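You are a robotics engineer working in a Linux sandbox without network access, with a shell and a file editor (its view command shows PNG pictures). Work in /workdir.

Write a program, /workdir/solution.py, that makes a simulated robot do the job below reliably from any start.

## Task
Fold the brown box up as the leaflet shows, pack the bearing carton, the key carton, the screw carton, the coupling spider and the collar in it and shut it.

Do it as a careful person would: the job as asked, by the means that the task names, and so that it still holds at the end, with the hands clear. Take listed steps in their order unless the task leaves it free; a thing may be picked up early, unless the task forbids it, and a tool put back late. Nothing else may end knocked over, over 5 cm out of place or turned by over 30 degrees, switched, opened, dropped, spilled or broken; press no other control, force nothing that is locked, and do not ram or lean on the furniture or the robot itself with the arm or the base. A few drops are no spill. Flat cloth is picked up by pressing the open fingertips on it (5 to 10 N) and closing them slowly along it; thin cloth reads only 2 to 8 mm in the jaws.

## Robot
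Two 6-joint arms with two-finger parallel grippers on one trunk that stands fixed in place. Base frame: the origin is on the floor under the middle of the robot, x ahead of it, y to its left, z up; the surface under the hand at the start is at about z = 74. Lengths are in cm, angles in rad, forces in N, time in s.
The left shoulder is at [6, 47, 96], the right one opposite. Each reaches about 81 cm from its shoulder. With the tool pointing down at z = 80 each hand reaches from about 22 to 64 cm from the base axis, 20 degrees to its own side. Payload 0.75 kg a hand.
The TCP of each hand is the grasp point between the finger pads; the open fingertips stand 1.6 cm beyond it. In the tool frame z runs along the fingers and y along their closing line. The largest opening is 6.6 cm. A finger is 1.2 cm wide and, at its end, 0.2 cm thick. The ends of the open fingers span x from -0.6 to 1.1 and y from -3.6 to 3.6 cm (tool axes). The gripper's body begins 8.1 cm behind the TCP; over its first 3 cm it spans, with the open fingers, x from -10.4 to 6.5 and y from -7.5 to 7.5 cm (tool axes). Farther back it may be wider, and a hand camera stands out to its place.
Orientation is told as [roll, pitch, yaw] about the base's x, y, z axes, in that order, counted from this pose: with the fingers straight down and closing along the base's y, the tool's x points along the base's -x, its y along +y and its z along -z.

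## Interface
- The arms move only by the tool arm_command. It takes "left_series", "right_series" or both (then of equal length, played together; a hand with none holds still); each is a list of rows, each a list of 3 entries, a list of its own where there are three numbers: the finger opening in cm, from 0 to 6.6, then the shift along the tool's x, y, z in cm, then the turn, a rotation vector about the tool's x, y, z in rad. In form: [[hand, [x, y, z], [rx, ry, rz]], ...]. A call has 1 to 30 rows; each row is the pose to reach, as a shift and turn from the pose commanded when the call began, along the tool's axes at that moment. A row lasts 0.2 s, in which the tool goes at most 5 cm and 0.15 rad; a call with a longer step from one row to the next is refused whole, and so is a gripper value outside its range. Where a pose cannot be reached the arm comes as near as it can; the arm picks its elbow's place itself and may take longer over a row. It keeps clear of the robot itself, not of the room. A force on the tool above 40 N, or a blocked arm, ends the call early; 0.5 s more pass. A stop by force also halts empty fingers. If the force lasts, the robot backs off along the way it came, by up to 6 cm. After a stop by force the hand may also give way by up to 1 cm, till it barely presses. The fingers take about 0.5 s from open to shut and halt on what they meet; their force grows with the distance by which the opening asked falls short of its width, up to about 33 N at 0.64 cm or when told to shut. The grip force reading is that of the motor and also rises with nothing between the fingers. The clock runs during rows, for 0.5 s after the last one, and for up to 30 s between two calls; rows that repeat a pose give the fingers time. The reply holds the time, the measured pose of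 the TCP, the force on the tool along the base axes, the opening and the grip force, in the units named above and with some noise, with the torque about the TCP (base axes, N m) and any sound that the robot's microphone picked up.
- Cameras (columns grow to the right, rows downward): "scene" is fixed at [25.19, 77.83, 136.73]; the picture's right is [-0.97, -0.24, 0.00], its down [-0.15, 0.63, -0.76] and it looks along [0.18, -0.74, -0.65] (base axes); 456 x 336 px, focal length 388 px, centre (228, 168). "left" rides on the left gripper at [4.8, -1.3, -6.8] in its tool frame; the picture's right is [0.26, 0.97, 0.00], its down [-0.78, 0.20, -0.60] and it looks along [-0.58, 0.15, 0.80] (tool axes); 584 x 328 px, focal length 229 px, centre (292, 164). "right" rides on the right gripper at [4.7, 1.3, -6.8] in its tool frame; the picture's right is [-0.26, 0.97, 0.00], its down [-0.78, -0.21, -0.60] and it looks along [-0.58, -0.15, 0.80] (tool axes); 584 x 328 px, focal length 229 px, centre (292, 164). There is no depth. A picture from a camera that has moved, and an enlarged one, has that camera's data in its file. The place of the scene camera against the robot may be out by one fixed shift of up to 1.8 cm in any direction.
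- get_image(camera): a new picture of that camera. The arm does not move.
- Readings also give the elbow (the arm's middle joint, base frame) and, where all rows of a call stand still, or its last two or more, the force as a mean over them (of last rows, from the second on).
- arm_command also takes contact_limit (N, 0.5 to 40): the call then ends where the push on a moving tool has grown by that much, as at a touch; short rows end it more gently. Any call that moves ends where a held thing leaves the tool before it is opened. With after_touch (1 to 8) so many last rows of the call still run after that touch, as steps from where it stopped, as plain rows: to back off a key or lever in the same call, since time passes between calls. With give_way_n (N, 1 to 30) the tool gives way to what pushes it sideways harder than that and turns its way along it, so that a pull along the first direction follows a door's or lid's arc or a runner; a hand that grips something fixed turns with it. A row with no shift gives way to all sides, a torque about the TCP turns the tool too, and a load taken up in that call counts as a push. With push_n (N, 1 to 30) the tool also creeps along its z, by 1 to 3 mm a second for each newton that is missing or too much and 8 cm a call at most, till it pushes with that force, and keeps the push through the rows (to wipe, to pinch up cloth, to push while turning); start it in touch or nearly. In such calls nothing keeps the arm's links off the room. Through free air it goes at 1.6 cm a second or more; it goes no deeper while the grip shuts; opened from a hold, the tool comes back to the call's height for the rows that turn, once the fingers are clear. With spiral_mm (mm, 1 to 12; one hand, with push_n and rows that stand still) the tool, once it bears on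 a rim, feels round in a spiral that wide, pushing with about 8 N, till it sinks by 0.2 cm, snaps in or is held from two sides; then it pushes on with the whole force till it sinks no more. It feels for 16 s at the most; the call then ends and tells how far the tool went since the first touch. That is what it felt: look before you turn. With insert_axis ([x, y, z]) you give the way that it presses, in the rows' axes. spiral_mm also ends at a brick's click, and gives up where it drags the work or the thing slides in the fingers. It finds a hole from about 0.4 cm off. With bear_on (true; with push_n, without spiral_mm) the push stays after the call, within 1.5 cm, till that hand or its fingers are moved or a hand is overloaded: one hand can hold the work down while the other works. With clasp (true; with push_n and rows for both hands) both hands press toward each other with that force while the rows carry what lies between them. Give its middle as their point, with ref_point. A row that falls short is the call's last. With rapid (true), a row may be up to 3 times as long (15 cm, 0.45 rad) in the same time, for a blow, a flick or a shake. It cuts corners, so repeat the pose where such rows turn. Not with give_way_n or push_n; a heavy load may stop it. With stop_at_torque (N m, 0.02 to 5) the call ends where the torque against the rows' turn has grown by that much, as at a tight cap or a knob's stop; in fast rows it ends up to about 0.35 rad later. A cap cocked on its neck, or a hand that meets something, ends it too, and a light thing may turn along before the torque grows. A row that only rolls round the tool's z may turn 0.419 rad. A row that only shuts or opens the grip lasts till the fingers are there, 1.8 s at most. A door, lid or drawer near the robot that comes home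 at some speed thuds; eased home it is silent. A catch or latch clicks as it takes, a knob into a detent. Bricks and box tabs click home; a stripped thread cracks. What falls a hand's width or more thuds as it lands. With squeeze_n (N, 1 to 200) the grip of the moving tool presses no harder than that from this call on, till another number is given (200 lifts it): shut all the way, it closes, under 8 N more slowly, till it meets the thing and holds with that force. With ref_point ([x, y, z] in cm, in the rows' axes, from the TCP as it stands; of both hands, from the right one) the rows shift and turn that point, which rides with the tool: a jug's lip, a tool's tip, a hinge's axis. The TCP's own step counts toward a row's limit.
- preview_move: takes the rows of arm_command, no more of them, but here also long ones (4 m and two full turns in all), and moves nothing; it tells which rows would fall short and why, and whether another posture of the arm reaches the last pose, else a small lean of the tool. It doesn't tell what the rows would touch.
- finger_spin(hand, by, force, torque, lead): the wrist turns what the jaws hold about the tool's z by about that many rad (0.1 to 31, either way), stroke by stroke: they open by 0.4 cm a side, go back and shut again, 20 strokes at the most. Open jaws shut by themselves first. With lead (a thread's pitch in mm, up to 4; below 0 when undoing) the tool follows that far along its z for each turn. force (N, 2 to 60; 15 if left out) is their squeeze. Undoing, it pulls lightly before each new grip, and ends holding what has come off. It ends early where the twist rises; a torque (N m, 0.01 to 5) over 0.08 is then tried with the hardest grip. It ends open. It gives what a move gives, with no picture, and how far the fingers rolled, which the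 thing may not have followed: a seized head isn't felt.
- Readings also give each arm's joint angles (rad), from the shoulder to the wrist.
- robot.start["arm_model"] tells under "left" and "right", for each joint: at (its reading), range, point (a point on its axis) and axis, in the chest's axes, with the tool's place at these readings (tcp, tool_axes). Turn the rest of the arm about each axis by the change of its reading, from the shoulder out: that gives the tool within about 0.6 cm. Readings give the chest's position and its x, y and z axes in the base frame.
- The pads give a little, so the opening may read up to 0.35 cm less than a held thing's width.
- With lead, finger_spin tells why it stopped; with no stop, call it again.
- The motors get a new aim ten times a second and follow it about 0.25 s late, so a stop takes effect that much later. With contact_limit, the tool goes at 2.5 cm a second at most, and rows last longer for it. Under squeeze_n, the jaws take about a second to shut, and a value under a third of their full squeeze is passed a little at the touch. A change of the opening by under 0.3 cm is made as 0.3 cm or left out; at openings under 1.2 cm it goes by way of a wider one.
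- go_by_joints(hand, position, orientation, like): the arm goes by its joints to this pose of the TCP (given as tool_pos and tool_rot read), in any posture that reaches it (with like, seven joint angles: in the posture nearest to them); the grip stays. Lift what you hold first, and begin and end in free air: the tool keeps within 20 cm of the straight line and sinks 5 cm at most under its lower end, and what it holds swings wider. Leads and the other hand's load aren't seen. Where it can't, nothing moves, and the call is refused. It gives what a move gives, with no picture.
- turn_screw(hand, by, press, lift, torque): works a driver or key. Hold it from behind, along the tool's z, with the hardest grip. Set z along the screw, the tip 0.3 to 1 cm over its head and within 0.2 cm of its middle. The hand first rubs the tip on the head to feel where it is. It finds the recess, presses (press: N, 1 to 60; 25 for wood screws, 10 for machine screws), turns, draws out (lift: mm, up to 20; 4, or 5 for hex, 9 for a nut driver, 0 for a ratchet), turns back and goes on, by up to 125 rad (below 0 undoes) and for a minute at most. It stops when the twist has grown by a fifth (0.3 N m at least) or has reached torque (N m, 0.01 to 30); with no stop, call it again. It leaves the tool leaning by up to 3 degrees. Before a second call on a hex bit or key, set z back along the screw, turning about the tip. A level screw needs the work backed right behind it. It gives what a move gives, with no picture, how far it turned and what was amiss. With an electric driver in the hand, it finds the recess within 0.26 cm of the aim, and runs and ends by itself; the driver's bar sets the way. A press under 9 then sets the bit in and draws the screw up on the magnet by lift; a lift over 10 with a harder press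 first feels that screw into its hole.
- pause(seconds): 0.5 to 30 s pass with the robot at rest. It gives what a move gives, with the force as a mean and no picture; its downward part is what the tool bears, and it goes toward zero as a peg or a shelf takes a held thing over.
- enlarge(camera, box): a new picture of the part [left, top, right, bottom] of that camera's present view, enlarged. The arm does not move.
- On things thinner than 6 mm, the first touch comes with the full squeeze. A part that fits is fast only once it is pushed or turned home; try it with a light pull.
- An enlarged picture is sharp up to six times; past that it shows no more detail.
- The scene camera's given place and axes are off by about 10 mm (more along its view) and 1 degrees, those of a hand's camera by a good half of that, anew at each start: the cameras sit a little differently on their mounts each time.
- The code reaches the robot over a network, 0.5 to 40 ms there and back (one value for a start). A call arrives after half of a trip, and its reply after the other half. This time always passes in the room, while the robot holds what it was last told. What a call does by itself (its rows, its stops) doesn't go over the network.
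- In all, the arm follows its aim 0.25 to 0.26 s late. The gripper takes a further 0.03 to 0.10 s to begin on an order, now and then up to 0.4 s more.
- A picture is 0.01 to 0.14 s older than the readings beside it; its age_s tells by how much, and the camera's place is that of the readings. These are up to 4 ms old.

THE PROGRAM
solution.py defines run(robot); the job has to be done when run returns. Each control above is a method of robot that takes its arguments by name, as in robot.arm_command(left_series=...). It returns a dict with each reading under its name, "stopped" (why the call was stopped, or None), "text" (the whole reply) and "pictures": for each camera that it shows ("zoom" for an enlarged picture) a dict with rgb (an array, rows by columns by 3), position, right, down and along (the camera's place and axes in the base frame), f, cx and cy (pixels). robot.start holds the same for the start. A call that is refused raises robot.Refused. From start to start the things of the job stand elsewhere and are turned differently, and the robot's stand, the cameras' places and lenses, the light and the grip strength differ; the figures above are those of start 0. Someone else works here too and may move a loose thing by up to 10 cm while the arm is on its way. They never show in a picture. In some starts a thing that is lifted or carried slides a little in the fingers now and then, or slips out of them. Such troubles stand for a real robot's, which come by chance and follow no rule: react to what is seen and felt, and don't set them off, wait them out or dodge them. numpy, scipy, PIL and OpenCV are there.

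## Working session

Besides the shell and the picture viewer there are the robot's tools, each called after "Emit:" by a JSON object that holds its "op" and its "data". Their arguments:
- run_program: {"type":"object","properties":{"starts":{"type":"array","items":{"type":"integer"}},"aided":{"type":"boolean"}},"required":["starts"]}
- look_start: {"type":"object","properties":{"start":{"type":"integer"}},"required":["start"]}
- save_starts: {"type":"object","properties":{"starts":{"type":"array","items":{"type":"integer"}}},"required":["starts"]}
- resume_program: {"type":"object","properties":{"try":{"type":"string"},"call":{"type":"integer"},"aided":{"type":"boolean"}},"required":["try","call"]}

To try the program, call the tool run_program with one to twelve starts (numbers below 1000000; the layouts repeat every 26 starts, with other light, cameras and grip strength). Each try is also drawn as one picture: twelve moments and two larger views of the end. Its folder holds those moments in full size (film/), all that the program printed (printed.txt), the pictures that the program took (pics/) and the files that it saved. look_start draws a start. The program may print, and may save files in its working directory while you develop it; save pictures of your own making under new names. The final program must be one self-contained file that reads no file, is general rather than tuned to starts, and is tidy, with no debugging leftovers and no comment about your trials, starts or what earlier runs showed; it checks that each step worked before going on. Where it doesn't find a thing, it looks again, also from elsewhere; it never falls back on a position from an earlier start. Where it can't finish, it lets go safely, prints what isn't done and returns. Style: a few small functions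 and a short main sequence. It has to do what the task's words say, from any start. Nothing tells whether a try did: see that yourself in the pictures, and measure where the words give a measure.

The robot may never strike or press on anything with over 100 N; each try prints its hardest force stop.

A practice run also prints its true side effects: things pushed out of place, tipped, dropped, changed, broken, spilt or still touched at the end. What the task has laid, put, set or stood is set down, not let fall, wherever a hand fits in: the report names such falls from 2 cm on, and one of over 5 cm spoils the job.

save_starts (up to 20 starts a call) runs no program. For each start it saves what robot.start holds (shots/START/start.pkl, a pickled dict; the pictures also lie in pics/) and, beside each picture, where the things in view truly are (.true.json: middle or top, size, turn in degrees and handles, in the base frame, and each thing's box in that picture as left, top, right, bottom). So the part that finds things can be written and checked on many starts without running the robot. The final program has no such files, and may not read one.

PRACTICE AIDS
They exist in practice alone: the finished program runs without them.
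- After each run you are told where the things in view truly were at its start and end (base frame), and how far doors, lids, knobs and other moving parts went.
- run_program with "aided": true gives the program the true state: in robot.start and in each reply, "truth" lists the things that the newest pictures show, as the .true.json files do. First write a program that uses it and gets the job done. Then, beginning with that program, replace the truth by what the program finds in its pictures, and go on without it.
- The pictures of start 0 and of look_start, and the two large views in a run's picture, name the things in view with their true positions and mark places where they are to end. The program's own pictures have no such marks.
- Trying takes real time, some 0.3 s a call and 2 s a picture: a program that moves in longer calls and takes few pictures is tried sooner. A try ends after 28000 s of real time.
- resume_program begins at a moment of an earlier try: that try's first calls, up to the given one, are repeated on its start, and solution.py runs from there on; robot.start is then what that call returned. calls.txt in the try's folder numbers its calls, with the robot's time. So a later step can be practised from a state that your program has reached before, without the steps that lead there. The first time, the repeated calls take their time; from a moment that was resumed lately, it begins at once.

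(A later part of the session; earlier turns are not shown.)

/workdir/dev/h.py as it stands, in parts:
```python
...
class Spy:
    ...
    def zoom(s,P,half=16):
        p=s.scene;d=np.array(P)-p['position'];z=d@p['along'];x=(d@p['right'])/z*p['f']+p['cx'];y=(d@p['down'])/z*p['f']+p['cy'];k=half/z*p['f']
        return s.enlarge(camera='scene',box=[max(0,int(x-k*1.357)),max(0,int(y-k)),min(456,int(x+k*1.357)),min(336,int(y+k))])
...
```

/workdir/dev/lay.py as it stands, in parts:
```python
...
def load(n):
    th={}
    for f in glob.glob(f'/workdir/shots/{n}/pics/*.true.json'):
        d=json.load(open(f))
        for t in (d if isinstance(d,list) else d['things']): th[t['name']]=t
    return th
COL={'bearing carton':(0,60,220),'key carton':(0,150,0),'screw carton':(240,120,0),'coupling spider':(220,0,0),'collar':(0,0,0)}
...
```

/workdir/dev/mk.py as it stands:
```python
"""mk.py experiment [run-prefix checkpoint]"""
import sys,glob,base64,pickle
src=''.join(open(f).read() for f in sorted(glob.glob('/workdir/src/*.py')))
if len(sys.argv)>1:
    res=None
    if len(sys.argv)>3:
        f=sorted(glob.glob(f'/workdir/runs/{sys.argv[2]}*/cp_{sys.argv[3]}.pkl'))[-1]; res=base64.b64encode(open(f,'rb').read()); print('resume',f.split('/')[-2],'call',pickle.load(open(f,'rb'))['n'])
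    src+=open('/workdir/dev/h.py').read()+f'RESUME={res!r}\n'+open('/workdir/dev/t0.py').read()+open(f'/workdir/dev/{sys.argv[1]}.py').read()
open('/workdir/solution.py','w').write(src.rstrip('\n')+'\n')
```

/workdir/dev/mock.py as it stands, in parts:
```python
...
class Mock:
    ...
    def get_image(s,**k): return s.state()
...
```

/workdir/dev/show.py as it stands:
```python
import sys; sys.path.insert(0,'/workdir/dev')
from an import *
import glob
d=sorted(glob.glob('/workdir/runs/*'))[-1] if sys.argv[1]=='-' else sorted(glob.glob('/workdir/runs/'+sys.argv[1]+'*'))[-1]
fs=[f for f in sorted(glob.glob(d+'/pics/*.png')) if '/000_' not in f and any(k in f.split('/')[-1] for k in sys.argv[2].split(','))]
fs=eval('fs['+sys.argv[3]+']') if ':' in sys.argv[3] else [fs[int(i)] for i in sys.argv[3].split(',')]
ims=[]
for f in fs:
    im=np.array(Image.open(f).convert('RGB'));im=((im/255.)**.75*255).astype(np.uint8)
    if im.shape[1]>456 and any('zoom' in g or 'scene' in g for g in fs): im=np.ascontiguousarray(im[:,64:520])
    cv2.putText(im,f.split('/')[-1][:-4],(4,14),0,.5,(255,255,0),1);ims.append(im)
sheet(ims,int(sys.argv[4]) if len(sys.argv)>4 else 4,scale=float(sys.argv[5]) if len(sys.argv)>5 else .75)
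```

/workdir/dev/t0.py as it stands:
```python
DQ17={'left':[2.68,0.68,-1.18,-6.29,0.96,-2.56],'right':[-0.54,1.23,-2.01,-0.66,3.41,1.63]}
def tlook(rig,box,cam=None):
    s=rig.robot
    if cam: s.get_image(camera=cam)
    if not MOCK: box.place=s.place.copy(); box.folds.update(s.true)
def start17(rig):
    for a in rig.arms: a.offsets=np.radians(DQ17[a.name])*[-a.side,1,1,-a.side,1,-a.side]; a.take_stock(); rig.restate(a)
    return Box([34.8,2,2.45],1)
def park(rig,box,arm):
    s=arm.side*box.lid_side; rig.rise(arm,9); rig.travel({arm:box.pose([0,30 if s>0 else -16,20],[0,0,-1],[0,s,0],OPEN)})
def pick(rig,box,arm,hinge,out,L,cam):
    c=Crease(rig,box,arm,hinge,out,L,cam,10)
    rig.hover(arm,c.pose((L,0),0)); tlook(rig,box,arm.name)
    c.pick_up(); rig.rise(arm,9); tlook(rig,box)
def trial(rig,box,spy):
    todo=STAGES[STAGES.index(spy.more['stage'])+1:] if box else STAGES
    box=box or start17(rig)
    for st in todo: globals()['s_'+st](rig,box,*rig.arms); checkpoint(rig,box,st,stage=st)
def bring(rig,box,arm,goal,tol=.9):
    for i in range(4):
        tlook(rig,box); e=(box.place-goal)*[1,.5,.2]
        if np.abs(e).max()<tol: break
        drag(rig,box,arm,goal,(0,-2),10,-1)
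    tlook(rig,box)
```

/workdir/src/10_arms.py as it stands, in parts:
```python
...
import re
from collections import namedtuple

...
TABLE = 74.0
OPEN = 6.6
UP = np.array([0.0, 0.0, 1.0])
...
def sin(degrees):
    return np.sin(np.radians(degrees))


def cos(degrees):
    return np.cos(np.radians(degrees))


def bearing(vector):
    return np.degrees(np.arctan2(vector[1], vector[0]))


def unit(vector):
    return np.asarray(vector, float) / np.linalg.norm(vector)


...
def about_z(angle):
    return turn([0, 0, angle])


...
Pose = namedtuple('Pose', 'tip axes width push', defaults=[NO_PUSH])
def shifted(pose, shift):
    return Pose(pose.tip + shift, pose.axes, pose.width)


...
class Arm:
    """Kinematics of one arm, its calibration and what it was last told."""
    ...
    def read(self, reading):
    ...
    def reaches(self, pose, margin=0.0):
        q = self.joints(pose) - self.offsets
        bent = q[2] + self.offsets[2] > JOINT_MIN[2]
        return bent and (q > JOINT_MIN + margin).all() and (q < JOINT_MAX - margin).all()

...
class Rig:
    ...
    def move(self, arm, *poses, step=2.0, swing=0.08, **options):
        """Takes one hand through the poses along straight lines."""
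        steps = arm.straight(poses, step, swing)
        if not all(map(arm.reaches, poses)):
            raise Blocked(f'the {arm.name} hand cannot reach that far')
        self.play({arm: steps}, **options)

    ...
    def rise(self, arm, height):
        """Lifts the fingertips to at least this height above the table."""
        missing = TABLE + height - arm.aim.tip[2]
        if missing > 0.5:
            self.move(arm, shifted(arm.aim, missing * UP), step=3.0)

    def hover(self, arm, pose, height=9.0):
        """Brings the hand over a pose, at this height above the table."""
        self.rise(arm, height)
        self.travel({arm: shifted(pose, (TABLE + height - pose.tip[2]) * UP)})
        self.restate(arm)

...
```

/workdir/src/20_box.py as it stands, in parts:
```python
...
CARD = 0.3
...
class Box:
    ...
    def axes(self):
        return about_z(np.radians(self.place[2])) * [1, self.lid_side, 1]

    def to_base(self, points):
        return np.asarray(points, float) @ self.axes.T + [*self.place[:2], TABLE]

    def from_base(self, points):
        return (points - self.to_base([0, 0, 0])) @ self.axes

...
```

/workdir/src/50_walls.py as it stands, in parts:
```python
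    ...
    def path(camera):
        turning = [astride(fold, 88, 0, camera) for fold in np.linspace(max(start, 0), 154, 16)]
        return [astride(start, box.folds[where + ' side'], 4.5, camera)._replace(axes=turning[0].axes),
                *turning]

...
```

```bash
cd /workdir; ./o 067 170 | tail -n 75; python dev/show.py - zoom : 3 1
```

```text
444 pin r e[0.0 0.1 -0.1] F[-2 -2 28] w0.00 g19 
449 swing l e[-0.2 0.1 -0.5] F[12 -4 -4] w6.61 g0 fwg=34
450 swing l e[0.0 0.1 -0.2] F[10 -4 -2] w4.59 g2 fwg=82
451 swing l e[0.0 0.2 0.1] F[5 -2 7] w2.63 g1 fwg=143
   tip [-2.44  1.88] 142.36878572166012 fwg=152
453 swing l e[-0.2 -0.0 -0.3] F[-1 0 -4] w6.58 g0 fwg=91
{'inner wall': 89.0, 'wall top': 90.2, 'front wall': 89.4, 'near front ear': 89.6, 'lid': 0.1, 'back wall': -0.1, 'far front ear': 89.6, 'far wing': 90.6, 'far back ear':
459 swing l e[-0.5 -0.1 -0.1] F[-8 1 -5] w6.61 g0 nwg=38
460 swing l e[-0.3 -0.1 0.1] F[-7 1 -3] w4.65 g2 nwg=90
461 swing l e[0.1 -0.2 -0.1] F[-5 1 5] w2.58 g0 nwg=153
   tip [-2.57  1.65] 147.21530725313335 
463 swing l e[0.1 0.2 0.1] F[-0 0 -3] w6.61 g0 nwg=92
{'inner wall': 89.0, 'wall top': 90.2, 'front wall': 89.4, 'near front ear': 89.6, 'lid': 0.1, 'back wall': -0.1, 'far front ear': 89.6, 'far wing': 90.6, 'far back ear':
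470 swing l e[0.0 0.2 -0.1] F[-2 6 -4] w6.61 g0 flap=38
471 swing l e[0.0 -0.1 -0.2] F[6 -1 -3] w4.65 g2 flap=88
472 swing l e[0.0 -0.2 0.0] F[4 0 -2] w3.30 g1 flap=108
   tip [-0.92  2.95] 107.28197267331834 
474 swing l e[-0.1 0.2 -0.1] F[-0 1 -3] w6.58 g0 flap=63
{'inner wall': 89.0, 'wall top': 90.2, 'front wall': 89.4, 'near front ear': 89.6, 'lid': 0.1, 'back wall': -0.1, 'far front ear': 89.6, 'far wing': 90.5, 'far back ear':
CHECKPOINT wings 479
487 drag r e[0.4 -0.5 -0.3] F[-2 -5 14] w6.58 g0 @36.6 -8.7 -1.8
493 s_ready r e[0.1 -0.1 0.1] F[-2 -3 3] w0.20 g25 @36.1 -8.8 -2.3
494 s_ready r e[0.1 0.0 0.1] F[-2 -1 9] w0.20 g25 
CHECKPOINT ready 494
498 raise_back l e[-0.1 -0.1 0.1] F[-0 2 5] w0.22 g15 nwg=90
499 raise_back l e[-0.1 0.2 -0.1] F[-3 5 -4] w0.22 g15 lid=-2 bw=18
500 raise_back l e[-0.0 0.4 -0.1] F[-4 9 -1] w0.22 g15 lid=-0 bw=36
501 raise_back l e[0.1 0.3 0.0] F[-6 11 -3] w0.22 g15 bw=56
503 raise_back l e[0.1 -0.1 0.2] F[4 -8 -2] w3.02 g0 bw=17 @36.1 -8.6 -1.4
CHECKPOINT up 505
509 s_up2 l e[0.2 0.1 0.1] F[-5 3 4] w6.61 g0 lid=-3 flap=76
510 s_up2 l e[0.4 0.1 0.2] F[4 -1 -4] w6.61 g0 flap=73
511 s_up2 l e[0.3 0.1 0.0] F[4 -1 -4] w6.61 g0 bw=20 flap=63
512 s_up2 l e[0.0 0.2 -0.1] F[-1 0 -4] w6.61 g0 lid=0 bw=28
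513 s_up2 l e[0.1 0.2 -0.1] F[-0 1 -4] w6.61 g0 lid=2 bw=36
514 s_up2 l e[0.0 0.3 -0.2] F[-1 1 -5] w6.61 g0 lid=4 bw=44
515 s_up2 l e[0.1 0.3 -0.1] F[-2 2 -4] w6.61 g0 lid=7 bw=53
516 s_up2 l e[0.0 0.3 -0.3] F[-6 5 -1] w6.61 g0 bw=62
517 s_up2 l e[0.0 0.3 -0.3] F[-6 6 -1] w6.61 g0 bw=73
518 s_up2 l e[0.1 0.3 -0.4] F[-6 7 -1] w6.61 g0 bw=83
519 s_up2 l e[0.2 0.3 -0.4] F[-6 8 -2] w6.61 g0 lid=9 bw=90
520 s_up2 l e[0.2 0.3 -0.2] F[-6 9 0] w6.61 g0 lid=19
521 s_up2 l e[0.1 0.3 -0.3] F[-6 10 -1] w6.61 g0 lid=30
522 s_up2 l e[0.1 0.2 -0.2] F[-7 11 0] w6.61 g0 lid=40
523 s_up2 l e[0.1 0.2 -0.2] F[-6 10 1] w6.58 g0 lid=47 flap=61
CHECKPOINT up2 523
524 s_backed r e[-0.1 -0.0 -0.1] F[-1 -0 1] w2.97 g0 
525 s_backed r e[0.3 0.0 0.3] F[4 2 -4] w2.97 g0 lid=42 flap=51 @36.1 -10.3 1.4
527 s_backed l e[-0.0 0.1 -0.5] F[7 -10 0] w6.58 g0 lid=56 @36.2 -10.6 1.1
528 s_backed l e[-0.1 -0.1 -0.3] F[5 -7 -1] w6.58 g0 
529 s_backed l e[-0.0 -0.2 0.2] F[5 -6 1] w6.58 g0 lid=51
530 s_backed l e[-0.0 -0.1 -0.1] F[5 -6 -2] w6.61 g0 lid=49
531 s_backed l e[0.2 0.1 0.1] F[-4 5 2] w6.61 g0 
532 s_backed l e[-0.1 -0.2 0.2] F[1 -2 4] w6.61 g0 lid=53 @36.0 -11.1 0.9
CHECKPOINT backed 533
{'back wall', 'near wing', 'far back ear', 'lid', 'near back ear', 'inner wall', 'near side', 'flap', 'floor', 'far side'}
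538 s_lid r e[0.0 0.1 0.2] F[0 0 4] w5.07 g0 lid=67
539 s_lid r e[0.0 0.1 0.1] F[4 3 -1] w4.76 g0 flap=62
540 s_lid r e[-0.2 0.8 0.5] F[5 4 -2] w4.37 g0 flap=66 @35.7 -9.9 0.7
541 s_lid r e[-0.1 0.7 0.5] F[5 4 -2] w4.09 g0 flap=75
542 s_lid r e[0.0 0.6 0.5] F[0 -1 4] w3.42 g0 lid=73 bw=88 flap=86
543 s_lid r e[0.0 0.6 0.5] F[2 0 4] w3.42 g1 lid=77
544 s_lid r e[0.1 0.6 0.7] F[0 -3 6] w3.42 g0 lid=79 flap=83
545 s_lid r e[0.1 0.8 1.2] F[-2 -4 13] w3.78 g2 bw=86
548 s_lid r e[0.1 -0.1 0.1] F[-4 -3 2] w5.21 g0 lid=82 bw=89 flap=63
550 s_lid r e[-0.1 -0.2 -0.5] F[1 2 6] w5.24 g1 lid=86 flap=40
551 s_lid r e[-0.1 -0.5 -0.5] F[-5 -6 10] w2.13 g0 lid=92 bw=87 flap=1 @35.6 -9.6 0.4
552 s_lid r e[-0.1 -0.3 0.2] F[-1 -1 15] w2.13 g0 
{'inner wall': 89.7, 'wall top': 89.5, 'front wall': 89.4, 'near front ear': 89.6, 'lid': 91.7, 'back wall': 87.2, 'far front ear': 89.6, 'far wing': 90.4, 'far back ear'
{'back wall': 83.2, 'near wing': 89.7, 'far back ear': 89.1, 'near front ear': 89.6, 'lid': 65.6, 'near back ear': 89.2, 'inner wall': 89.7, 'flap': 17.1, 'far side': 89.
{'back wall': 83.0, 'near wing': 89.7, 'far back ear': 89.1, 'near front ear': 89.6, 'lid': 65.2, 'near back ear': 89.1, 'inner wall': 89.7, 'flap': 17.2, 'far side': 89.
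{'back wall': 82.9, 'near wing': 89.7, 'far back ear': 89.1, 'near front ear': 89.6, 'lid': 64.9, 'near back ear': 89.1, 'inner wall': 89.7, 'flap': 17.2, 'far side': 89.
{'back wall': 82.9, 'near wing': 89.7, 'far back ear': 89.1, 'near front ear': 89.6, 'lid': 64.7, 'near back ear': 89.1, 'inner wall': 89.7, 'flap': 17.2, 'far side': 89.
{'inner wall': 89.7, 'wall top': 89.4, 'front wall': 89.4, 'near front ear': 89.6, 'lid': 54.9, 'back wall': 50.6, 'far front ear': 89.6, 'far wing': 90.0, 'far back ear'
CHECKPOINT lid 565
```

View /workdir/view/a.png

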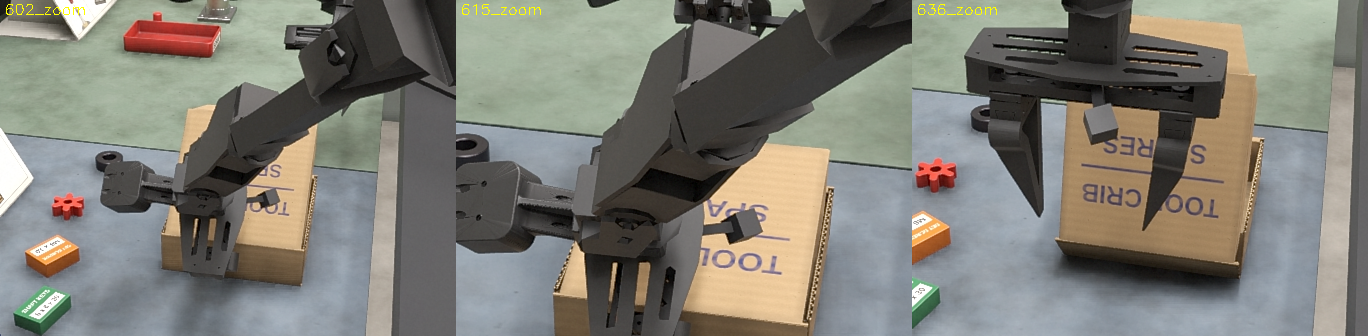

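```bash
cd /workdir; cat dev/lay.py dev/mock.py; cat shots/0/pics/*scene.true.json | head -c 1800; ls shots/0 shots/0/pics
```

```text
import sys,json,glob; sys.path.insert(0,'/workdir/dev')
from an import *
def load(n):
    th={}
    for f in glob.glob(f'/workdir/shots/{n}/pics/*.true.json'):
        d=json.load(open(f))
        for t in (d if isinstance(d,list) else d['things']): th[t['name']]=t
    return th
COL={'bearing carton':(0,60,220),'key carton':(0,150,0),'screw carton':(240,120,0),'coupling spider':(220,0,0),'collar':(0,0,0)}
if __name__=='__main__':
  ims=[]
  for n in range(26):
    th=load(n);im=np.full((130,220,3),255,np.uint8);k=2
    px=lambda P:np.round(np.c_[(55-np.array(P)[:,1])*k,(78-np.array(P)[:,0])*k]*8).astype(np.int32)
    b=th['brown box'];R=rv([0,0,np.radians(b['yaw'])])[:2,:2]
    cv2.fillPoly(im,[px(OUT@R.T+b['centre'][:2])],(200,170,120),cv2.LINE_AA,3)
    cv2.polylines(im,[px(OUT+[37.5,-10])],True,(120,120,120),1,cv2.LINE_AA,3)
    for s in(1,-1):
        a=np.linspace(0,6.3,90);cv2.polylines(im,[px(np.c_[6+60*np.cos(a),47*s+60*np.sin(a)])],False,(180,200,255),1,cv2.LINE_AA,3)
    for name,c in COL.items():
        if name not in th: print(n,'no',name);continue
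        t=th[name];R=rv([0,0,np.radians(t['yaw'])])[:2,:2];cv2.fillPoly(im,[px(np.array([[1,1],[1,-1],[-1,-1],[-1,1]])*t['size'][:2]/2@R.T+t['centre'][:2])],c,cv2.LINE_AA,3)
    cv2.line(im,(0,116),(220,116),(0,0,0));cv2.rectangle(im,(0,0),(219,129),(0,0,0));cv2.putText(im,str(n),(3,14),0,.5,(0,0,0));ims.append(im)
  sheet(ims,6)
"""kinematic dry run of solution.py"""
import sys,pickle,runpy,inspect; sys.path.insert(0,'/workdir/dev')
from lib0 import *
from geo import gripper,cloud,cKDTree
CL={w:cloud(gripper(w),1.) for w in range(8)}
class Mock:
    def __init__(s,n):
        s.start=pickle.load(open(f'/workdir/shots/{n}/start.pkl','rb'));s.start['truth']=[];s.q={h:joints(s.start,h) for h in SIDE};s.w={h:6.6 for h in SIDE}
    def put(s,arms):
        for a in arms: s.q[a.name]=ik(a.name,*a.told)
    def state(s):
        r=dict(s.start);r['text']='clock'
        for h in SIDE:
            p,R=fk(h,s.q[h]);g=-SIDE[h];r[h+'_tool_pos']=p;r[h+'_tool_rot']=to_rpy(R);r[h+'_joint angles']=np.insert(s.q[h]*[g,1,1,g,1,g],2,0);r[h+'_width']=s.w[h]
        return r
    def arm_command(s,**k):
        for h in SIDE:
            if h+'_series' in k:
                P=fk(h,s.q[h]);w,d,a=k[h+'_series'][-1];s.q[h]=iknear(h,P[0]+P[1]@d,P[1]@rv(a),s.q[h]);s.w[h]=w
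        return s.state()
    def get_image(s,**k): return s.state()
    enlarge=pause=go_by_joints=get_image
g=runpy.run_path('/workdir/solution.py');play=g['Rig'].play
def check(rig,paths,**k):
    worst=[99,99,9,99,0]
    for a in rig.arms: a.trim=0
    for i in range(max(map(len,paths.values()))):
        C=[]
        for a in rig.arms:
            p=paths[a][min(i,len(paths[a])-1)] if a in paths else a.aim;c=CL[int(round(max(0,p.width)))];C.append((c-TIP)@p.axes.T+p.tip)
            if a in paths:
                worst[0]=min(worst[0],np.maximum(C[-1][:,0]-18,C[-1][:,2]-83.3).min());worst[3]=min(worst[3],C[-1][c[:,2]<-7,2].min()-74);q=a.joints(p)-a.offsets;worst[2]=min(worst[2],q[4]);worst[4]=max(worst[4],q[1])
        worst[1]=min(worst[1],cKDTree(C[0]).query(C[1][::2],distance_upper_bound=5)[0].min())
    if worst[0]<1.2 or worst[1]<2 or worst[2]<.22 or worst[3]<1.2 or worst[4]>1.12: print('call',rig.robot.n+1,[f.function for f in inspect.stack(0)[1:6] if f.function not in('play','move','travel')][:2],'platform %.1f hands %.1f q5 %.2f body z %.1f q2 %.2f'%tuple(worst))
    return play(rig,paths,**k)
g['Rig'].play=check
g['run'](Mock(int(sys.argv[1])))
{"time_s": 0.0, "things": [{"name": "brown box", "centre": [36.3, 5.6, 74.1], "size": [16.3, 17.3, 0.3], "yaw": 20.0, "tilt": 0, "foot_top_z": [74.0, 74.3], "box": [211, 148, 287, 198]}, {"name": "bearing carton", "centre": [54.1, 31.9, 74.9], "size": [5.2, 5.2, 1.8], "yaw": 115.0, "tilt": 0, "foot_top_z": [74.0, 75.8], "box": [122, 221, 150, 249]}, {"name": "brown box inside", "top": [36.2, 5.8, 74.3], "size": [13.6, 13.6], "yaw": 20.0}, {"name": "key carton", "centre": [57.5, 21.7, 74.9], "size": [5.6, 3.6, 1.8], "yaw": -161.0, "tilt": 0, "foot_top_z": [74.0, 75.8], "box": [127, 189, 154, 207]}, {"name": "screw carton",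 "centre": [57.4, 11.8, 75.0], "size": [5.0, 4.0, 2.0], "yaw": -88.0, "tilt": 0, "foot_top_z": [74.0, 76.0], "box": [146, 160, 169, 181]}, {"name": "coupling spider", "centre": [56.2, -9.9, 74.8], "size": [4.4, 3.9, 1.6], "yaw": -112.0, "tilt": 0, "foot_top_z": [74.0, 75.6], "box": [181, 118, 197, 131]}, {"name": "collar", "centre": [60.3, 4.9, 74.8], "size": [4.0, 4.0, 1.6], "yaw": 147.0, "tilt": 0, "foot_top_z": [74.0, 75.6], "box": [149, 146, 165, 160]}, {"name": "brown box left front ear", "centre": [30.4, -8.6, 74.1], "handles": [[32.1, -10.4, 74.1]], "moves": "turns", "axis": [-0.94, -0.35, 0.0], "pivot": [29.3, -5.9, 74.1], "now": -0.0, "shut_open": [90.0, 0.0], "box": [269, 135, 289, 149]}, {"name": "brown box wall top", "centre": [41.1, -7.3, 74.1], "moves": "turns", "axis": [-0.94, -0.35, 0.0], "pivot": [41.0, -7.0, 74.1], "now": -0.0, "shut_open": [90.0, 0.0], "box": [210, 136, 267, 141]}, {"name": "brown box inner wall", "centre": [42.1, -9.9, 74.1], "handles": [[42.6, -11.3, 74.1]], "moves": "turns", "axis": [-0.94, -0.35, 0.0], "pivot": [41.2, -7.6, 74.1], "now": 0.0, "shut_open": [90.0, 0.0], "box": [210, 127, 266, 140]}, {"name": "brown shots/0:
pics
start.pkl

shots/0/pics:
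000_left.json
000_left.png
000_left.true.json
000_right.json
000_right.png
000_right.true.json
000_scene.json
000_scene.png
000_scene.true.json
```

```bash
cd /workdir; cat > /tmp/reach.py <<'E'
import sys,glob; sys.path.insert(0,'/workdir/dev')
from lay import load,COL
import pickle
exec(''.join(open(f).read() for f in sorted(glob.glob('/workdir/src/*.py'))))
st=pickle.load(open('/workdir/shots/0/start.pkl','rb')); arms=[Arm(n,st) for n in('left','right')]
for n in range(26):
    th=load(n);o=[]
    for name in COL:
        if name not in th: o.append('      -        ');continue
        t=th[name];c=np.array([*t['centre'][:2],74.4]);best=(99,)
        D=[np.hypot(*(c-a.shoulder)[:2]) for a in arms]
        dirs={'bearing carton':range(0,360,90),'key carton':(0,180),'screw carton':range(0,360,90),'coupling spider':range(0,360,60),'collar':range(0,360,10)}[name]
        for a in arms:
            for d in dirs:
                h=np.array([cos(t['yaw']+d),sin(t['yaw']+d),0])
                for lean in range(0,70,2):
                    z=sin(lean)*h-cos(lean)*UP;ok=False
                    for s in(1,-1):
                        y=s*np.cross(UP,h)
                        ok|=bool(a.reaches(Pose(c,np.c_[np.cross(y,z),y,z],5),.04))
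                    if ok: best=min(best,(lean,a.name[0]));break
        o.append(f'{min(D):3.0f} {best[0]:2d}{best[-1]} ({c[0]:2.0f},{c[1]:3.0f})')
    print(f'{n:2d}',' | '.join(o))
E
python /tmp/reach.py; python dev/lay.py
```

```text
 0  50  0l (54, 32) |  57  0l (58, 22) |  62 12l (57, 12) |  62 10r (56,-10) |  69 30l (60,  5)
 1  57  0l (60, 28) |  57  0l (56, 20) |  63 14l (58, 10) |       -         |  57  0r (54,-16)
 2  61  6l (55, 11) |  68 9999 (57, -2) |  59  2l (59, 21) |  59  0r (55,-15) |  60  2r (61,-22)
 3  55  0l (56, 26) |  67 9999 (57,  3) |  67 30r (58, -4) |  51  0r (52,-24) |  59  0r (56,-15)
 4  54  0l (51, 17) |  67 40r (61, -8) |  64 20l (56,  6) |  60  4r (60,-20) |  57  0r (60,-31)
 5  56  0l (56, 22) |  69 9999 (59, -2) |  61  6r (61,-21) |  54  0l (49, 13) |  64 12r (60,-13)
 6  64 14l (62, 16) |  68 9999 (60,  5) |  67 28r (61, -9) |  64 16r (67,-26) |  61  4r (60,-18)
 7  49  0l (52, 30) |  67 9999 (59,  6) |  60  2l (58, 17) |  54  0r (48,-14) |  64 14r (57, -8)
 8  56  0l (57, 23) |  63 14l (58, 11) |  67 36r (55, -2) |  55  0r (53,-18) |  62  8r (57,-12)
 9  56  0l (61, 35) |  54  0l (54, 24) |  63 12l (58, 11) |  69 30l (59,  4) |  59  2r (53,-10)
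10  60  4l (56, 14) |  48  0l (50, 28) |  69 34r (59, -2) |  64 18r (50, -1) |  56  0r (58,-25)
11  54  0l (56, 26) |  59  0l (57, 18) |  70 9999 (67,-12) |  63 12l (56,  9) |  63 12r (55, -6)
12  54  0l (60, 41) |  52  0l (54, 28) |  68 9999 (64, 11) |  55  0r (46,-10) |  68 28l (58,  2)
13  68 26r (56, -1) |  53  0l (50, 17) |  67 26r (62,-10) |  55  0r (55,-23) |  53  0r (58,-37)
14  57  0l (58, 25) |  68 9999 (62,  8) |  61  6r (60,-20) |  61  4l (55, 11) |  49  0r (51,-26)
15  58  0l (59, 24) |  63 12l (60, 14) |  62 12l (55,  8) |  70 32l (58,  1) |  64 14r (59,-11)
16  60  4l (60, 21) |  63 10l (58, 12) |  70 9999 (61,  4) |  63 12r (60,-14) |  54  0r (55,-25)
17  61  6l (60, 17) |  61 9999 (54,  9) |  69 32r (57, -1) |  64 14r (59,-12) |  56  0r (58,-25)
18  55  0l (56, 22) |  70 9999 (61,  5) |  63 12r (56, -9) |  57  0r (60,-27) |  60  2r (59,-19)
19  48  0l (50, 28) |  66 44l (56, -4) |  65 20l (55,  5) |  58  0r (56,-18) |  52  0r (54,-26)
20  52  0l (53, 26) |  65 22l (57,  8) |  69 40r (59, -3) |  61  4r (57,-14) |  65 18r (67,-24)
21  54  0l (56, 28) |  65 22l (56,  6) |  64 22r (59,-10) |  58  0r (56,-17) |  58  0r (59,-24)
22  59  0l (60, 23) |  62 9999 (55,  9) |  69 9999 (56, -0) |  61  6r (55,-10) |  58  0r (57,-18)
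23  61  6l (60, 18) |  56  0l (59, 31) |  63 16l (57, 10) |  58  0r (48, -7) |  69 30l (57,  1)
24  50  0l (55, 38) |  55  0l (57, 26) |  62 10l (56, 10) |  64 16r (59,-10) |  70 34r (59, -1)
25  70 36r (59, -1) |  65 18l (58,  7) |  43  0l (46, 29) |  64 14r (60,-12) |  58  0r (59,-23)
1 no coupling spider
```

View /workdir/view/a.png

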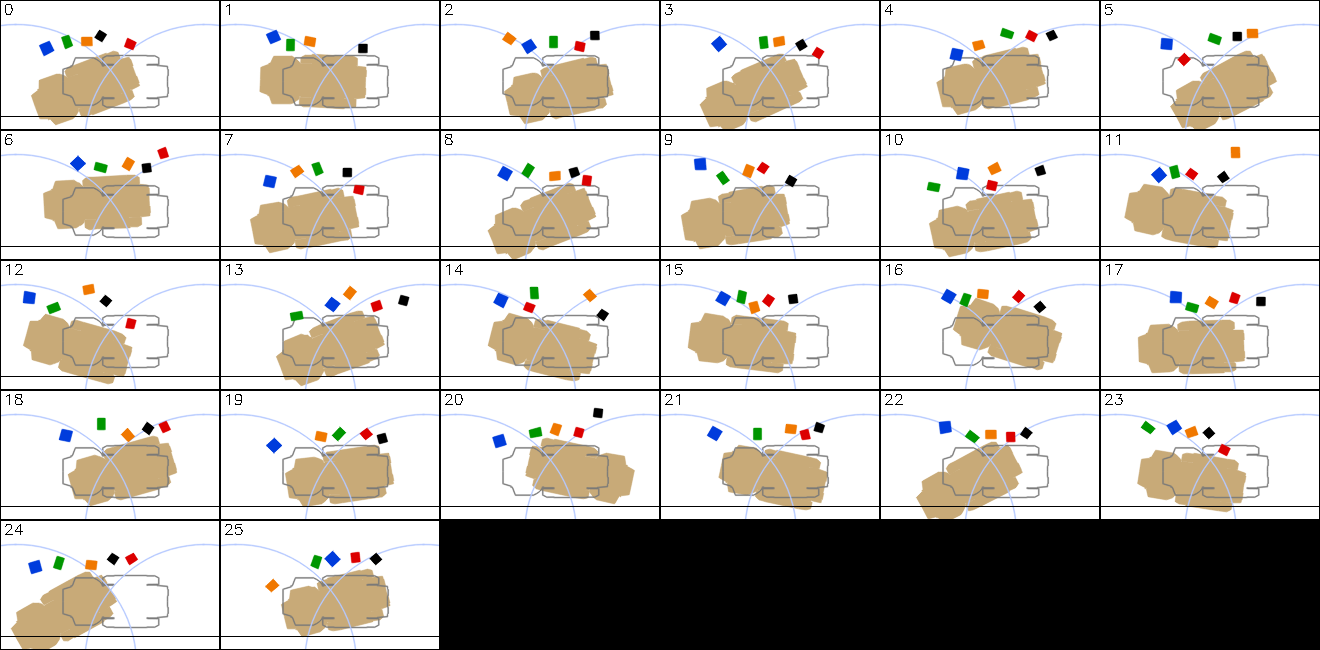

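```bash
cd /workdir; cat > /tmp/o.py <<'E'
import sys; sys.path.insert(0,'/workdir/dev')
from lay import *
import collections
A=collections.defaultdict(list)
for n in range(26):
    for k,t in load(n).items():
        if not k.startswith('brown') and k not in COL and 'centre' in t: A[k].append((n,*t['centre'][:2],t.get('size'),t.get('foot_top_z')))
for k,v in A.items():
    a=np.array([x[1:3] for x in v]); print(k,len(v),a.min(0),a.max(0),v[0][3],v[0][4], [(x[0],round(x[1]),round(x[2])) for x in v if abs(x[2])<38 and x[1]<66])
E
python /tmp/o.py; cat dev/an.py dev/show.py
```

```text
yellow hex key 6 [30.5 31.5] [30.5 51.5] [7.2, 1.6, 10.8] [74.6, 85.4] [(4, 30, 32), (13, 30, 32)]
scrap tray 1 [ 60. -64.] [ 60. -64.] [10.0, 17.0, 3.0] [74.0, 77.0] []
bush plate 1 [35.  75.5] [35.  75.5] [17.4, 10.4, 3.7] [74.0, 77.7] []
spacer sleeve 1 [42.5 62. ] [42.5 62. ] [2.2, 2.2, 4.2] [74.0, 78.2] []
star knob 1 [35. 60.] [35. 60.] [3.6, 3.1, 2.3] [74.0, 76.3] []
centre locator 1 [45.5 74.5] [45.5 74.5] [2.4, 2.4, 2.7] [74.0, 76.7] []
small drill bush 1 [44.9 41. ] [44.9 41. ] [1.8, 1.8, 2.2] [74.6, 76.8] []
key block 1 [30.5 41.5] [30.5 41.5] [6.0, 6.0, 4.2] [74.0, 78.2] []
import sys; sys.path.insert(0,'/workdir/dev')
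from lib0 import *
from PIL import Image
HALF=[(0,-18.5),(2.72,-18.5),(2.95,-18.8),(6.0,-18.8),(6.27,-18.5),(7.56,-18.5),(7.93,-14.12),(7.93,-13.45),(8.3,-13.45),(8.32,-9.1),(8.19,-8.65),(8.19,-8.33),(8.53,-8.33),(8.55,-14.13),(11.8,-14.13),(12.8,-12.13),(12.8,-8.33),(13.0,-8.33),(13.0,8.32),(12.82,8.32),(12.82,11.88),(11.8,13.85),(8.57,13.85),(8.55,8.32),(8.18,8.32),(8.18,13.45),(7.82,13.45),(7.82,14.08),(8.6,14.3),(9.25,14.7),(10.18,15.66),(10.97,16.9),(11.8,18.47),(11.8,27.55),(7.85,29.05),(7.82,29.75),(7.3,29.75),(6.1,33.72),(0,33.72)]
OUT=np.array(HALF+[(-u,v) for u,v in HALF[-2:0:-1]])
def proj(p,P):
    d=P-p['position'];z=d@p['along']
    return np.stack([(d@p['right'])/z*p['f']+p['cx']-.5,(d@p['down'])/z*p['f']+p['cy']-.5],-1),z
def dense(poly,step=.25):
    P=[];N=[]
    for a,b in zip(poly,np.roll(poly,-1,0)):
        L=np.linalg.norm(b-a);n=max(1,int(L/step));t=(b-a)/L
        for i in range(n):P.append(a+(b-a)*(i+.5)/n);N.append([t[1],-t[0]])
    return np.array(P),np.array(N)
def truebox(tr):
    th={t['name']:t for t in tr};b=th['brown box'];y=np.radians(b['yaw'])
    return np.array(b['centre'][:2]+[74.]),y
def sheet(ims,nc,name='view/a.png',scale=1):
    ims=[np.asarray(i) for i in ims]
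    h=max(i.shape[0] for i in ims);w=max(i.shape[1] for i in ims)
    W=Image.new('RGB',(w*nc,h*((len(ims)+nc-1)//nc)))
    for i,m in enumerate(ims):W.paste(Image.fromarray(m),((i%nc)*w,(i//nc)*h))
    if scale!=1:W=W.resize((int(W.width*scale),int(W.height*scale)),Image.LANCZOS)
    W.save('/workdir/'+name)
from scipy.optimize import least_squares
from scipy import ndimage as ndi
from scipy.spatial import cKDTree
SLOT=[np.array([(2.63,-8.15),(2.63,-7.66),(6.36,-7.66),(6.36,-8.15)]),np.array([(-6.36,-8.15),(-6.36,-7.66),(-2.63,-7.66),(-2.63,-8.15)])]
def cardness(rgb):
    f=rgb.astype(np.float32);R,G,B=f[...,0],f[...,1],f[...,2]
    s=R+G+B+30
    m=((R-B)/s>.07)&((R-B)/s<.3)&((G-B)/(R-B+1e-3)>.4)&((G-B)/(R-B+1e-3)<.75)&(R>70)
    return m
def edgepts(p):
    rgb=p['rgb'];m=cardness(cv2.GaussianBlur(rgb,(0,0),.7))
    m=cv2.morphologyEx(m.astype(np.uint8),cv2.MORPH_OPEN,np.ones((3,3)))
    dark=cv2.morphologyEx((rgb.max(2)<55).astype(np.uint8),cv2.MORPH_OPEN,np.ones((9,9)))
    dark=cv2.dilate(dark,np.ones((13,13)))
    cs,_=cv2.findContours(m,cv2.RETR_LIST,cv2.CHAIN_APPROX_NONE)
    x=np.vstack([c[:,0] for c in cs if len(c)>25]);h,w=m.shape
    x=x[(x[:,0]>3)&(x[:,0]<w-4)&(x[:,1]>3)&(x[:,1]<h-4)];x=x[dark[x[:,1],x[:,0]]==0]
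    g=cv2.GaussianBlur(rgb[...,0].astype(np.float32),(0,0),.8)
    gx,gy=cv2.Sobel(g,-1,1,0),cv2.Sobel(g,-1,0,1)
    n=-np.c_[gx[x[:,1],x[:,0]],gy[x[:,1],x[:,0]]];L=np.linalg.norm(n,axis=1);k=L>40;x=x[k];n=n[k]/L[k,None]
    t=np.arange(-2,2.01,.25);X=x[:,None]+t[None,:,None]*n[:,None]
    G=ndi.map_coordinates(np.hypot(gx,gy),[X[...,1],X[...,0]],order=3)
    return x+t[G.argmax(1)][:,None]*n,n
MP,MN=[np.vstack(a) for a in zip(dense(OUT,.05),dense(SLOT[0],.05),dense(SLOT[1],.05))]
def moved(p,x,piv):
    R=rv(x[3:]);q=dict(p)
    for k in('right','down','along'):q[k]=R@p[k]
    q['position']=piv+R@(p['position']-piv)+x[:3];return q
def fitcam(p,c,y,piv):
    e,n=edgepts(p);Rz=rv([0,0,y]);W=np.c_[MP,np.full(len(MP),.3)]@Rz.T+c;WN=np.c_[MN,np.zeros(len(MN))]@Rz.T
    WT=np.cross([0,0,1],WN);best=None
    for trial in range(5):
      x=np.r_[0,0,0,np.random.randn(3)*.04*(trial>0)]
      for sc in[30,20,20,12,12,8,5,3,2,1,1,.7]:
        q=moved(p,x,piv);a,z=proj(q,W);t=proj(q,W+.01*WT)[0]-a;b=proj(q,W+.01*WN)[0]-a
        m=np.c_[t[:,1],-t[:,0]];m/=np.linalg.norm(m,axis=1)[:,None];m*=np.sign((m*b).sum(1))[:,None]
        ok=np.where(z>2)[0];d,i=cKDTree(np.c_[a[ok],m[ok]*sc*2]).query(np.c_[e,n*sc*2]);i=ok[i]
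        w=1/(1+(d/sc)**2)
        def f(x): return np.r_[((proj(moved(p,x,piv),W[i])[0]-e)*m[i]).sum(1)*w/sc**.5,x[:3]/.6*2,x[3:]/.06*2]
        s=least_squares(f,x,max_nfev=3);x=s.x
      sc=(d<1.2).mean()
      if best is None or sc>best[1]+.01:best=(x,sc,np.sqrt(np.diag(np.linalg.inv(s.jac.T@s.jac))),(W[i][d<1.2],e[d<1.2],m[i][d<1.2]))
      if sc>.75:break
    return best
import sys; sys.path.insert(0,'/workdir/dev')
from an import *
import glob
d=sorted(glob.glob('/workdir/runs/*'))[-1] if sys.argv[1]=='-' else sorted(glob.glob('/workdir/runs/'+sys.argv[1]+'*'))[-1]
fs=[f for f in sorted(glob.glob(d+'/pics/*.png')) if '/000_' not in f and any(k in f.split('/')[-1] for k in sys.argv[2].split(','))]
fs=eval('fs['+sys.argv[3]+']') if ':' in sys.argv[3] else [fs[int(i)] for i in sys.argv[3].split(',')]
ims=[]
for f in fs:
    im=np.array(Image.open(f).convert('RGB'));im=((im/255.)**.75*255).astype(np.uint8)
    if im.shape[1]>456 and any('zoom' in g or 'scene' in g for g in fs): im=np.ascontiguousarray(im[:,64:520])
    cv2.putText(im,f.split('/')[-1][:-4],(4,14),0,.5,(255,255,0),1);ims.append(im)
sheet(ims,int(sys.argv[4]) if len(sys.argv)>4 else 4,scale=float(sys.argv[5]) if len(sys.argv)>5 else .75)
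```

View /workdir/shots/17/pics/000_scene.png

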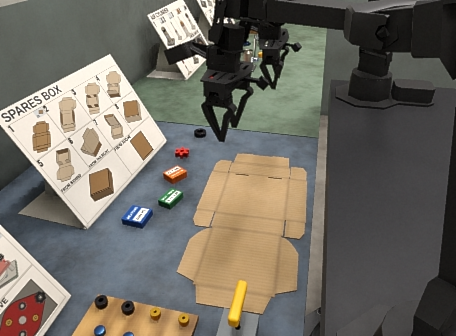

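```bash
cd /workdir; cat > src/70_pack.py <<'E'


# ------------------------------------------------------------------------------------- packing

# The size, the turn after which it looks the same, its place (u, v) and the fingers' line there.
Part = namedtuple('Part', 'length width height symmetry slot closing')
PARTS = {
    'bearing carton': Part(5.2, 5.2, 1.8, 90, (-2.8, 4.0), (1, 0, 0)),
    'key carton': Part(5.6, 3.6, 1.8, 180, (0.0, -4.0), (1, 0, 0)),
    'screw carton': Part(5.0, 4.0, 2.0, 180, (3.4, 4.0), (1, 0, 0)),
    'coupling spider': Part(4.2, 4.2, 1.6, 15, (-4.9, -2.7), (0, 1, 0)),
    'collar': Part(4.0, 4.0, 1.6, 15, (4.9, -2.7), (0, 1, 0)),
}


def gripping(tip, heading, lean, camera, width):
    """The fingers on both sides of the heading and leaning toward it; camera is 1 for ahead."""
    ahead = np.array([cos(heading), sin(heading), 0])
    y, z = camera * np.cross(ahead, UP), sin(lean) * ahead - cos(lean) * UP
    return Pose(np.array(tip, float), np.c_[np.cross(y, z), y, z], width)


def room_at(point, places):
    """The distance from a point to the nearest of the parts, up to 1.5."""
    gaps = [np.abs((point - [x, y, 0]) @ about_z(np.radians(yaw)))[:2] - np.array(PARTS[name][:2]) / 2
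            for name, (x, y, yaw) in places.items()]
    return min([1.5] + [np.linalg.norm(np.maximum(gap, 0)) for gap in gaps])


def best_grip(rig, name, places, ground):
    """The cost, arm and pose of the handiest grip, or None if the part is too far off."""
    part, (x, y, yaw), choices = PARTS[name], places[name], []
    others = {other: place for other, place in places.items() if other != name}
    for arm, heading, camera in product(rig.arms, yaw + np.arange(0, 360, part.symmetry), (1, -1)):
        for lean in range(0, 17, 4):
            pose = gripping([x, y, ground + 0.45], heading, lean, camera, min(part.width + 2, OPEN))
            if arm.reaches(pose, 0.04) and arm.reaches(shifted(pose, 9 * UP), 0.04):
                room = min(room_at(pose.tip + s * pose.width / 2 * pose.axes[:, 1], others) for s in (1, -1))
                overhang = max((pose.axes @ [-11.2, 0, -11])[0] - 7, 0)
                choices.append((lean + 50 * (1.5 - room) + 10 * overhang, arm, pose))
                break
    return min(choices, key=lambda choice: choice[0], default=None)


def slide_nearer(rig, name, place):
    """Draws a far part into easy reach under the fingertips."""
    top = np.array([*place[:2], TABLE + PARTS[name].height])
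    arm = min(rig.arms, key=lambda arm: np.linalg.norm(top - arm.shoulder))
    goal = np.array([50.0, 14.0 * arm.side, top[2]])
    poses = [gripping(top + 0.2 * UP, bearing(top - arm.shoulder), lean, -1, 0) for lean in range(0, 45, 2)]
    pose = next((pose for pose in poses if arm.reaches(pose, 0.03)), poses[-1])
    push = 5 * unit(goal - top) - 12 * UP
    rig.hover(arm, pose, 6)
    rig.move(arm, shifted(pose, UP), wait=0)
    rig.move(arm, pose, pose._replace(push=-12 * UP), step=0.4)
    rig.move(arm, pose._replace(push=push), shifted(pose, goal - top)._replace(push=push), step=1.0)
    rig.rise(arm, 9)


def put_in(rig, box, arm, name, grip):
    """Lifts the part by this grip and sets it down in its place in the box."""
    part = PARTS[name]
    rig.move(arm, shifted(grip, 2.5 * UP), wait=0)
    rig.move(arm, grip, step=0.7)
    rig.move(arm, grip._replace(width=0), squeeze_n=14, wait=4)
    held = arm.width
    rig.rise(arm, 7.5)
    pitch = np.degrees(np.arcsin(grip.axes[2, 0]))
    tip, across = box.to_base([*part.slot, CARD + 0.45]), bearing(box.axes @ part.closing)
    poses = [gripping(tip, across + side, pitch + more, 1, 0)
             for more in sorted(range(-40, 41, 2), key=abs) for side in (90, -90)]
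    pose = next(pose for pose in poses if arm.reaches(pose, 0.03) and arm.reaches(shifted(pose, 7 * UP), 0.03))
    print('   pitch', round(pitch), round(np.degrees(np.arcsin(pose.axes[2, 0]))), 'held', held)
    rig.hover(arm, pose, 7.5)
    rig.move(arm, pose, step=0.8)
    rig.move(arm, pose._replace(width=held + 0.8), squeeze_n=200, wait=2)
    rig.rise(arm, 9)
E
sed -i 's/^from collections import namedtuple/from collections import namedtuple\nfrom itertools import product/' src/10_arms.py
cat >> dev/t4.py <<'E'
STAGES=['picked','wings','ready','packed']
def s_ready(rig,box,back,front):
    bring(rig,box,front,[33.5,-7,0],.6); park(rig,box,front); tlook(rig,box)
def tparts(rig):
    s=rig.robot
    if MOCK: return s.__dict__.setdefault('pl',{'bearing carton':(59.6,17.3,-93),'key carton':(54.4,9.2,-106),'screw carton':(57,-.6,59),'coupling spider':(59.1,-12.1,162),'collar':(57.5,-25.2,0)})
    s.get_image(camera='scene'); return {k:(*s.things[k]['centre'][:2],s.things[k]['yaw']) for k in PARTS}
def s_packed(rig,box,back,front):
    todo=list(PARTS); spy=rig.robot
    for i in range(9):
        if not todo: break
        pl=tparts(rig); pl={k:pl[k] for k in todo}
        G={k:best_grip(rig,k,pl,TABLE) for k in todo}; k=min(G,key=lambda k:G[k][0] if G[k] else 999); print(k,pl[k],G[k] and (G[k][0],G[k][1].name))
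        if not G[k]:
            slide_nearer(rig,k,pl[k])
            if MOCK: spy.pl[k]=(50,14*np.sign(pl[k][1]),pl[k][2])
        else:
            c,arm,g=G[k]; rig.hover(arm,g,7); spy.get_image(camera=arm.name); put_in(rig,box,arm,k,g); todo.remove(k); spy.get_image(camera=arm.name)
            if not MOCK: t=spy.things[k]; print('   ->',box.from_base(np.array(t['centre'])),t['yaw'],t['tilt'])
        for a in rig.arms: park(rig,box,a)
    spy.zoom(box.to_base([0,0,3]),14)
E
python dev/mk.py t4 067 wings; python dev/mock.py 17
```

```text
resume 067_start17 call 479
CHECKPOINT ready 489
collar (57.5, -25.2, 0) (0.0, 'right')
   pitch 0 0 held 0.0
bearing carton (59.6, 17.3, -93) (8.0, 'left')
   pitch 8 8 held 0.0
call 513 ['hover', 'put_in'] platform 7.3 hands 2.0 q5 1.31 body z 15.9 q2 1.03
call 515 ['put_in', 's_packed'] platform 5.2 hands 2.6 q5 1.44 body z 9.2 q2 1.12
call 516 ['put_in', 's_packed'] platform 5.2 hands 99.0 q5 1.44 body z 9.2 q2 1.12
call 517 ['rise', 'put_in'] platform 5.2 hands 1.3 q5 1.49 body z 12.0 q2 1.08
coupling spider (59.1, -12.1, 162) (12.0, 'right')
call 525 ['put_in', 's_packed'] platform 26.5 hands 99.0 q5 1.08 body z 8.6 q2 1.14
call 526 ['put_in', 's_packed'] platform 26.5 hands 99.0 q5 1.08 body z 8.6 q2 1.14
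   pitch 12 12 held 0.0
key carton (54.4, 9.2, -106) None
call 539 ['slide_nearer', 's_packed'] platform 28.7 hands 99.0 q5 1.30 body z 11.1 q2 1.14
call 540 ['slide_nearer', 's_packed'] platform 28.7 hands 99.0 q5 1.29 body z 10.1 q2 1.15
call 541 ['slide_nearer', 's_packed'] platform 24.3 hands 99.0 q5 0.97 body z 10.1 q2 1.15
key carton (50, np.float64(14.0), -106) (0.0, 'left')
   pitch 0 14 held 0.0
call 554 ['put_in', 's_packed'] platform 8.0 hands 4.2 q5 1.12 body z 8.4 q2 1.16
call 555 ['put_in', 's_packed'] platform 8.0 hands 99.0 q5 1.12 body z 8.4 q2 1.16
screw carton (57, -0.6, 59) None
call 563 ['slide_nearer', 's_packed'] platform 28.0 hands 99.0 q5 0.81 body z 8.1 q2 1.13
call 564 ['slide_nearer', 's_packed'] platform 28.0 hands 99.0 q5 0.79 body z 7.1 q2 1.15
call 565 ['slide_nearer', 's_packed'] platform 21.0 hands 99.0 q5 0.28 body z 7.1 q2 1.15
screw carton (50, np.float64(-14.0), 59) (0.0, 'right')
   pitch 0 0 held 0.0
CHECKPOINT packed 586
```

```bash
cd /workdir; sed -i 's/30 if s>0 else -16,20/30 if s>0 else -24,20/' dev/t0.py; python dev/mk.py t4 067 wings; python dev/mock.py 17 | grep -v "hands 99"
```

```text
resume 067_start17 call 479
CHECKPOINT ready 489
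collar (57.5, -25.2, 0) (0.0, 'right')
   pitch 0 0 held 0.0
bearing carton (59.6, 17.3, -93) (8.0, 'left')
   pitch 8 8 held 0.0
coupling spider (59.1, -12.1, 162) (12.0, 'right')
   pitch 12 12 held 0.0
key carton (54.4, 9.2, -106) None
key carton (50, np.float64(14.0), -106) (0.0, 'left')
   pitch 0 14 held 0.0
screw carton (57, -0.6, 59) None
screw carton (50, np.float64(-14.0), 59) (0.0, 'right')
   pitch 0 0 held 0.0
CHECKPOINT packed 586
```

Emit:
{"op": "resume_program", "data": {"try": "067_start17", "call": 479, "aided": true}}

```text
start 17: the program ran to its end; ended at 1226 s after 123 calls; force stops 0; side effects: none; picture: runs/068_start17/film.png
truly, at the start (base frame, cm): brown box middle [34.8, 2.0, 74.1], turned 2.0 degrees; bearing carton middle [59.6, 17.3, 74.9], turned -93.0 degrees; brown box inside top [34.8, 2.2, 74.3], turned 2.0 degrees; key carton middle [54.4, 9.2, 74.9], turned -106.0 degrees; screw carton middle [57.0, -0.6, 75.0], turned 59.0 degrees; coupling spider middle [59.1, -12.1, 74.8], turned 162.0 degrees; collar middle [57.5, -25.2, 74.8], turned -1.0 degrees; brown box inner wall middle [35.5, -14.5, 74.1], turned to 0.0 degrees (shut 90.0, open 0.0); brown box wall top middle [35.4, -11.8, 74.1], turned to -0.0 degrees (shut 90.0, open 0.0); brown box front wall middle [35.2, -9.0, 74.1], turned to -0.0 degrees (shut 90.0, open 0.0); brown box left front ear middle [24.7, -9.7, 74.1], turned to -0.0 degrees (shut 90.0, open 0.0); brown box lid middle [33.8, 23.6, 74.1], turned to 0.0 degrees (shut 90.0, open 0.0); brown box back wall middle [34.3, 13.1, 74.1], turned to -0.0 degrees (shut 90.0, open 0.0); brown box right front ear middle [45.8, -8.7, 74.1], turned to -0.0 degrees (shut 90.0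, open 0.0); brown box right lid wing middle [43.4, 24.4, 74.1], turned to 0.0 degrees (shut 90.0, open 0.0); brown box right back ear middle [44.8, 13.5, 74.1], turned to 0.0 degrees (shut 90.0, open 0.0)
truly, at the end (base frame, cm): brown box middle [34.0, -7.4, 74.1], turned -2.0 degrees; bearing carton middle [31.6, -3.8, 75.2], turned -1.0 degrees; brown box inside top [34.0, -7.2, 74.3], turned -2.0 degrees; key carton middle [34.1, -12.0, 75.2], turned -92.0 degrees; screw carton middle [37.3, -3.5, 75.3], turned 89.0 degrees; coupling spider middle [28.9, -10.1, 75.1], turned -32.0 degrees; collar middle [38.9, -10.4, 75.1], turned 178.0 degrees; brown box lid flap middle [35.1, 23.3, 75.9], turned to 62.8 degrees (shut 90.0, open 0.0); brown box left lid wing middle [27.2, 14.8, 76.0], turned to 92.4 degrees (shut 90.0, open 0.0); brown box wall top middle [33.8, -15.7, 79.0], turned to 90.0 degrees (shut 90.0, open 0.0); brown box right lid wing middle [42.5, 14.3, 76.0], turned to 90.5 degrees (shut 90.0, open 0.0); brown box lid middle [34.8, 14.2, 74.2], turned to -0.0 degrees (shut 90.0, open 0.0); yellow hex key middle [30.5, 41.5, 80.0], turned -90.0 degrees; brown box front wall middle [33.7, -16.1, 76.6], turned to 89.4 degrees (shut 90.0, open 0.0); brown box inner wall middle [33.8, -15.3, 76.6], turned to 89.1 degrees (shut 90.0, open 0.0); brown box left front ear middle [28.5, -15.5, 76.6], turned to 89.6 degrees (shut 90.0, open 0.0)
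truly, parts that move: brown box inner wall turns from 90 (shut) to 0 (open) degrees: 0 at the start, 0 to 89.1 on the way, 89.1 at the end; brown box wall top turns from 90 (shut) to 0 (open) degrees: -0 at the start, -0 to 90.2 on the way, 90 at the end; brown box front wall turns from 90 (shut) to 0 (open) degrees: -0 at the start, -0 to 89.4 on the way, 89.4 at the end; brown box left front ear turns from 90 (shut) to 0 (open) degrees: -0 at the start, -0 to 89.6 on the way, 89.6 at the end; brown box lid turns from 90 (shut) to 0 (open) degrees: 0 at the start, -0.1 to 0.2 on the way, -0 at the end; brown box back wall turns from 90 (shut) to 0 (open) degrees: -0 at the start, -0.1 to 0.1 on the way, 0 at the end; brown box right front ear turns from 90 (shut) to 0 (open) degrees: -0 at the start, -0 to 89.6 on the way, 89.6 at the end; brown box right lid wing turns from 90 (shut) to 0 (open) degrees: 0 at the start, 0 to 152.3 on the way, 90.5 at the end
```

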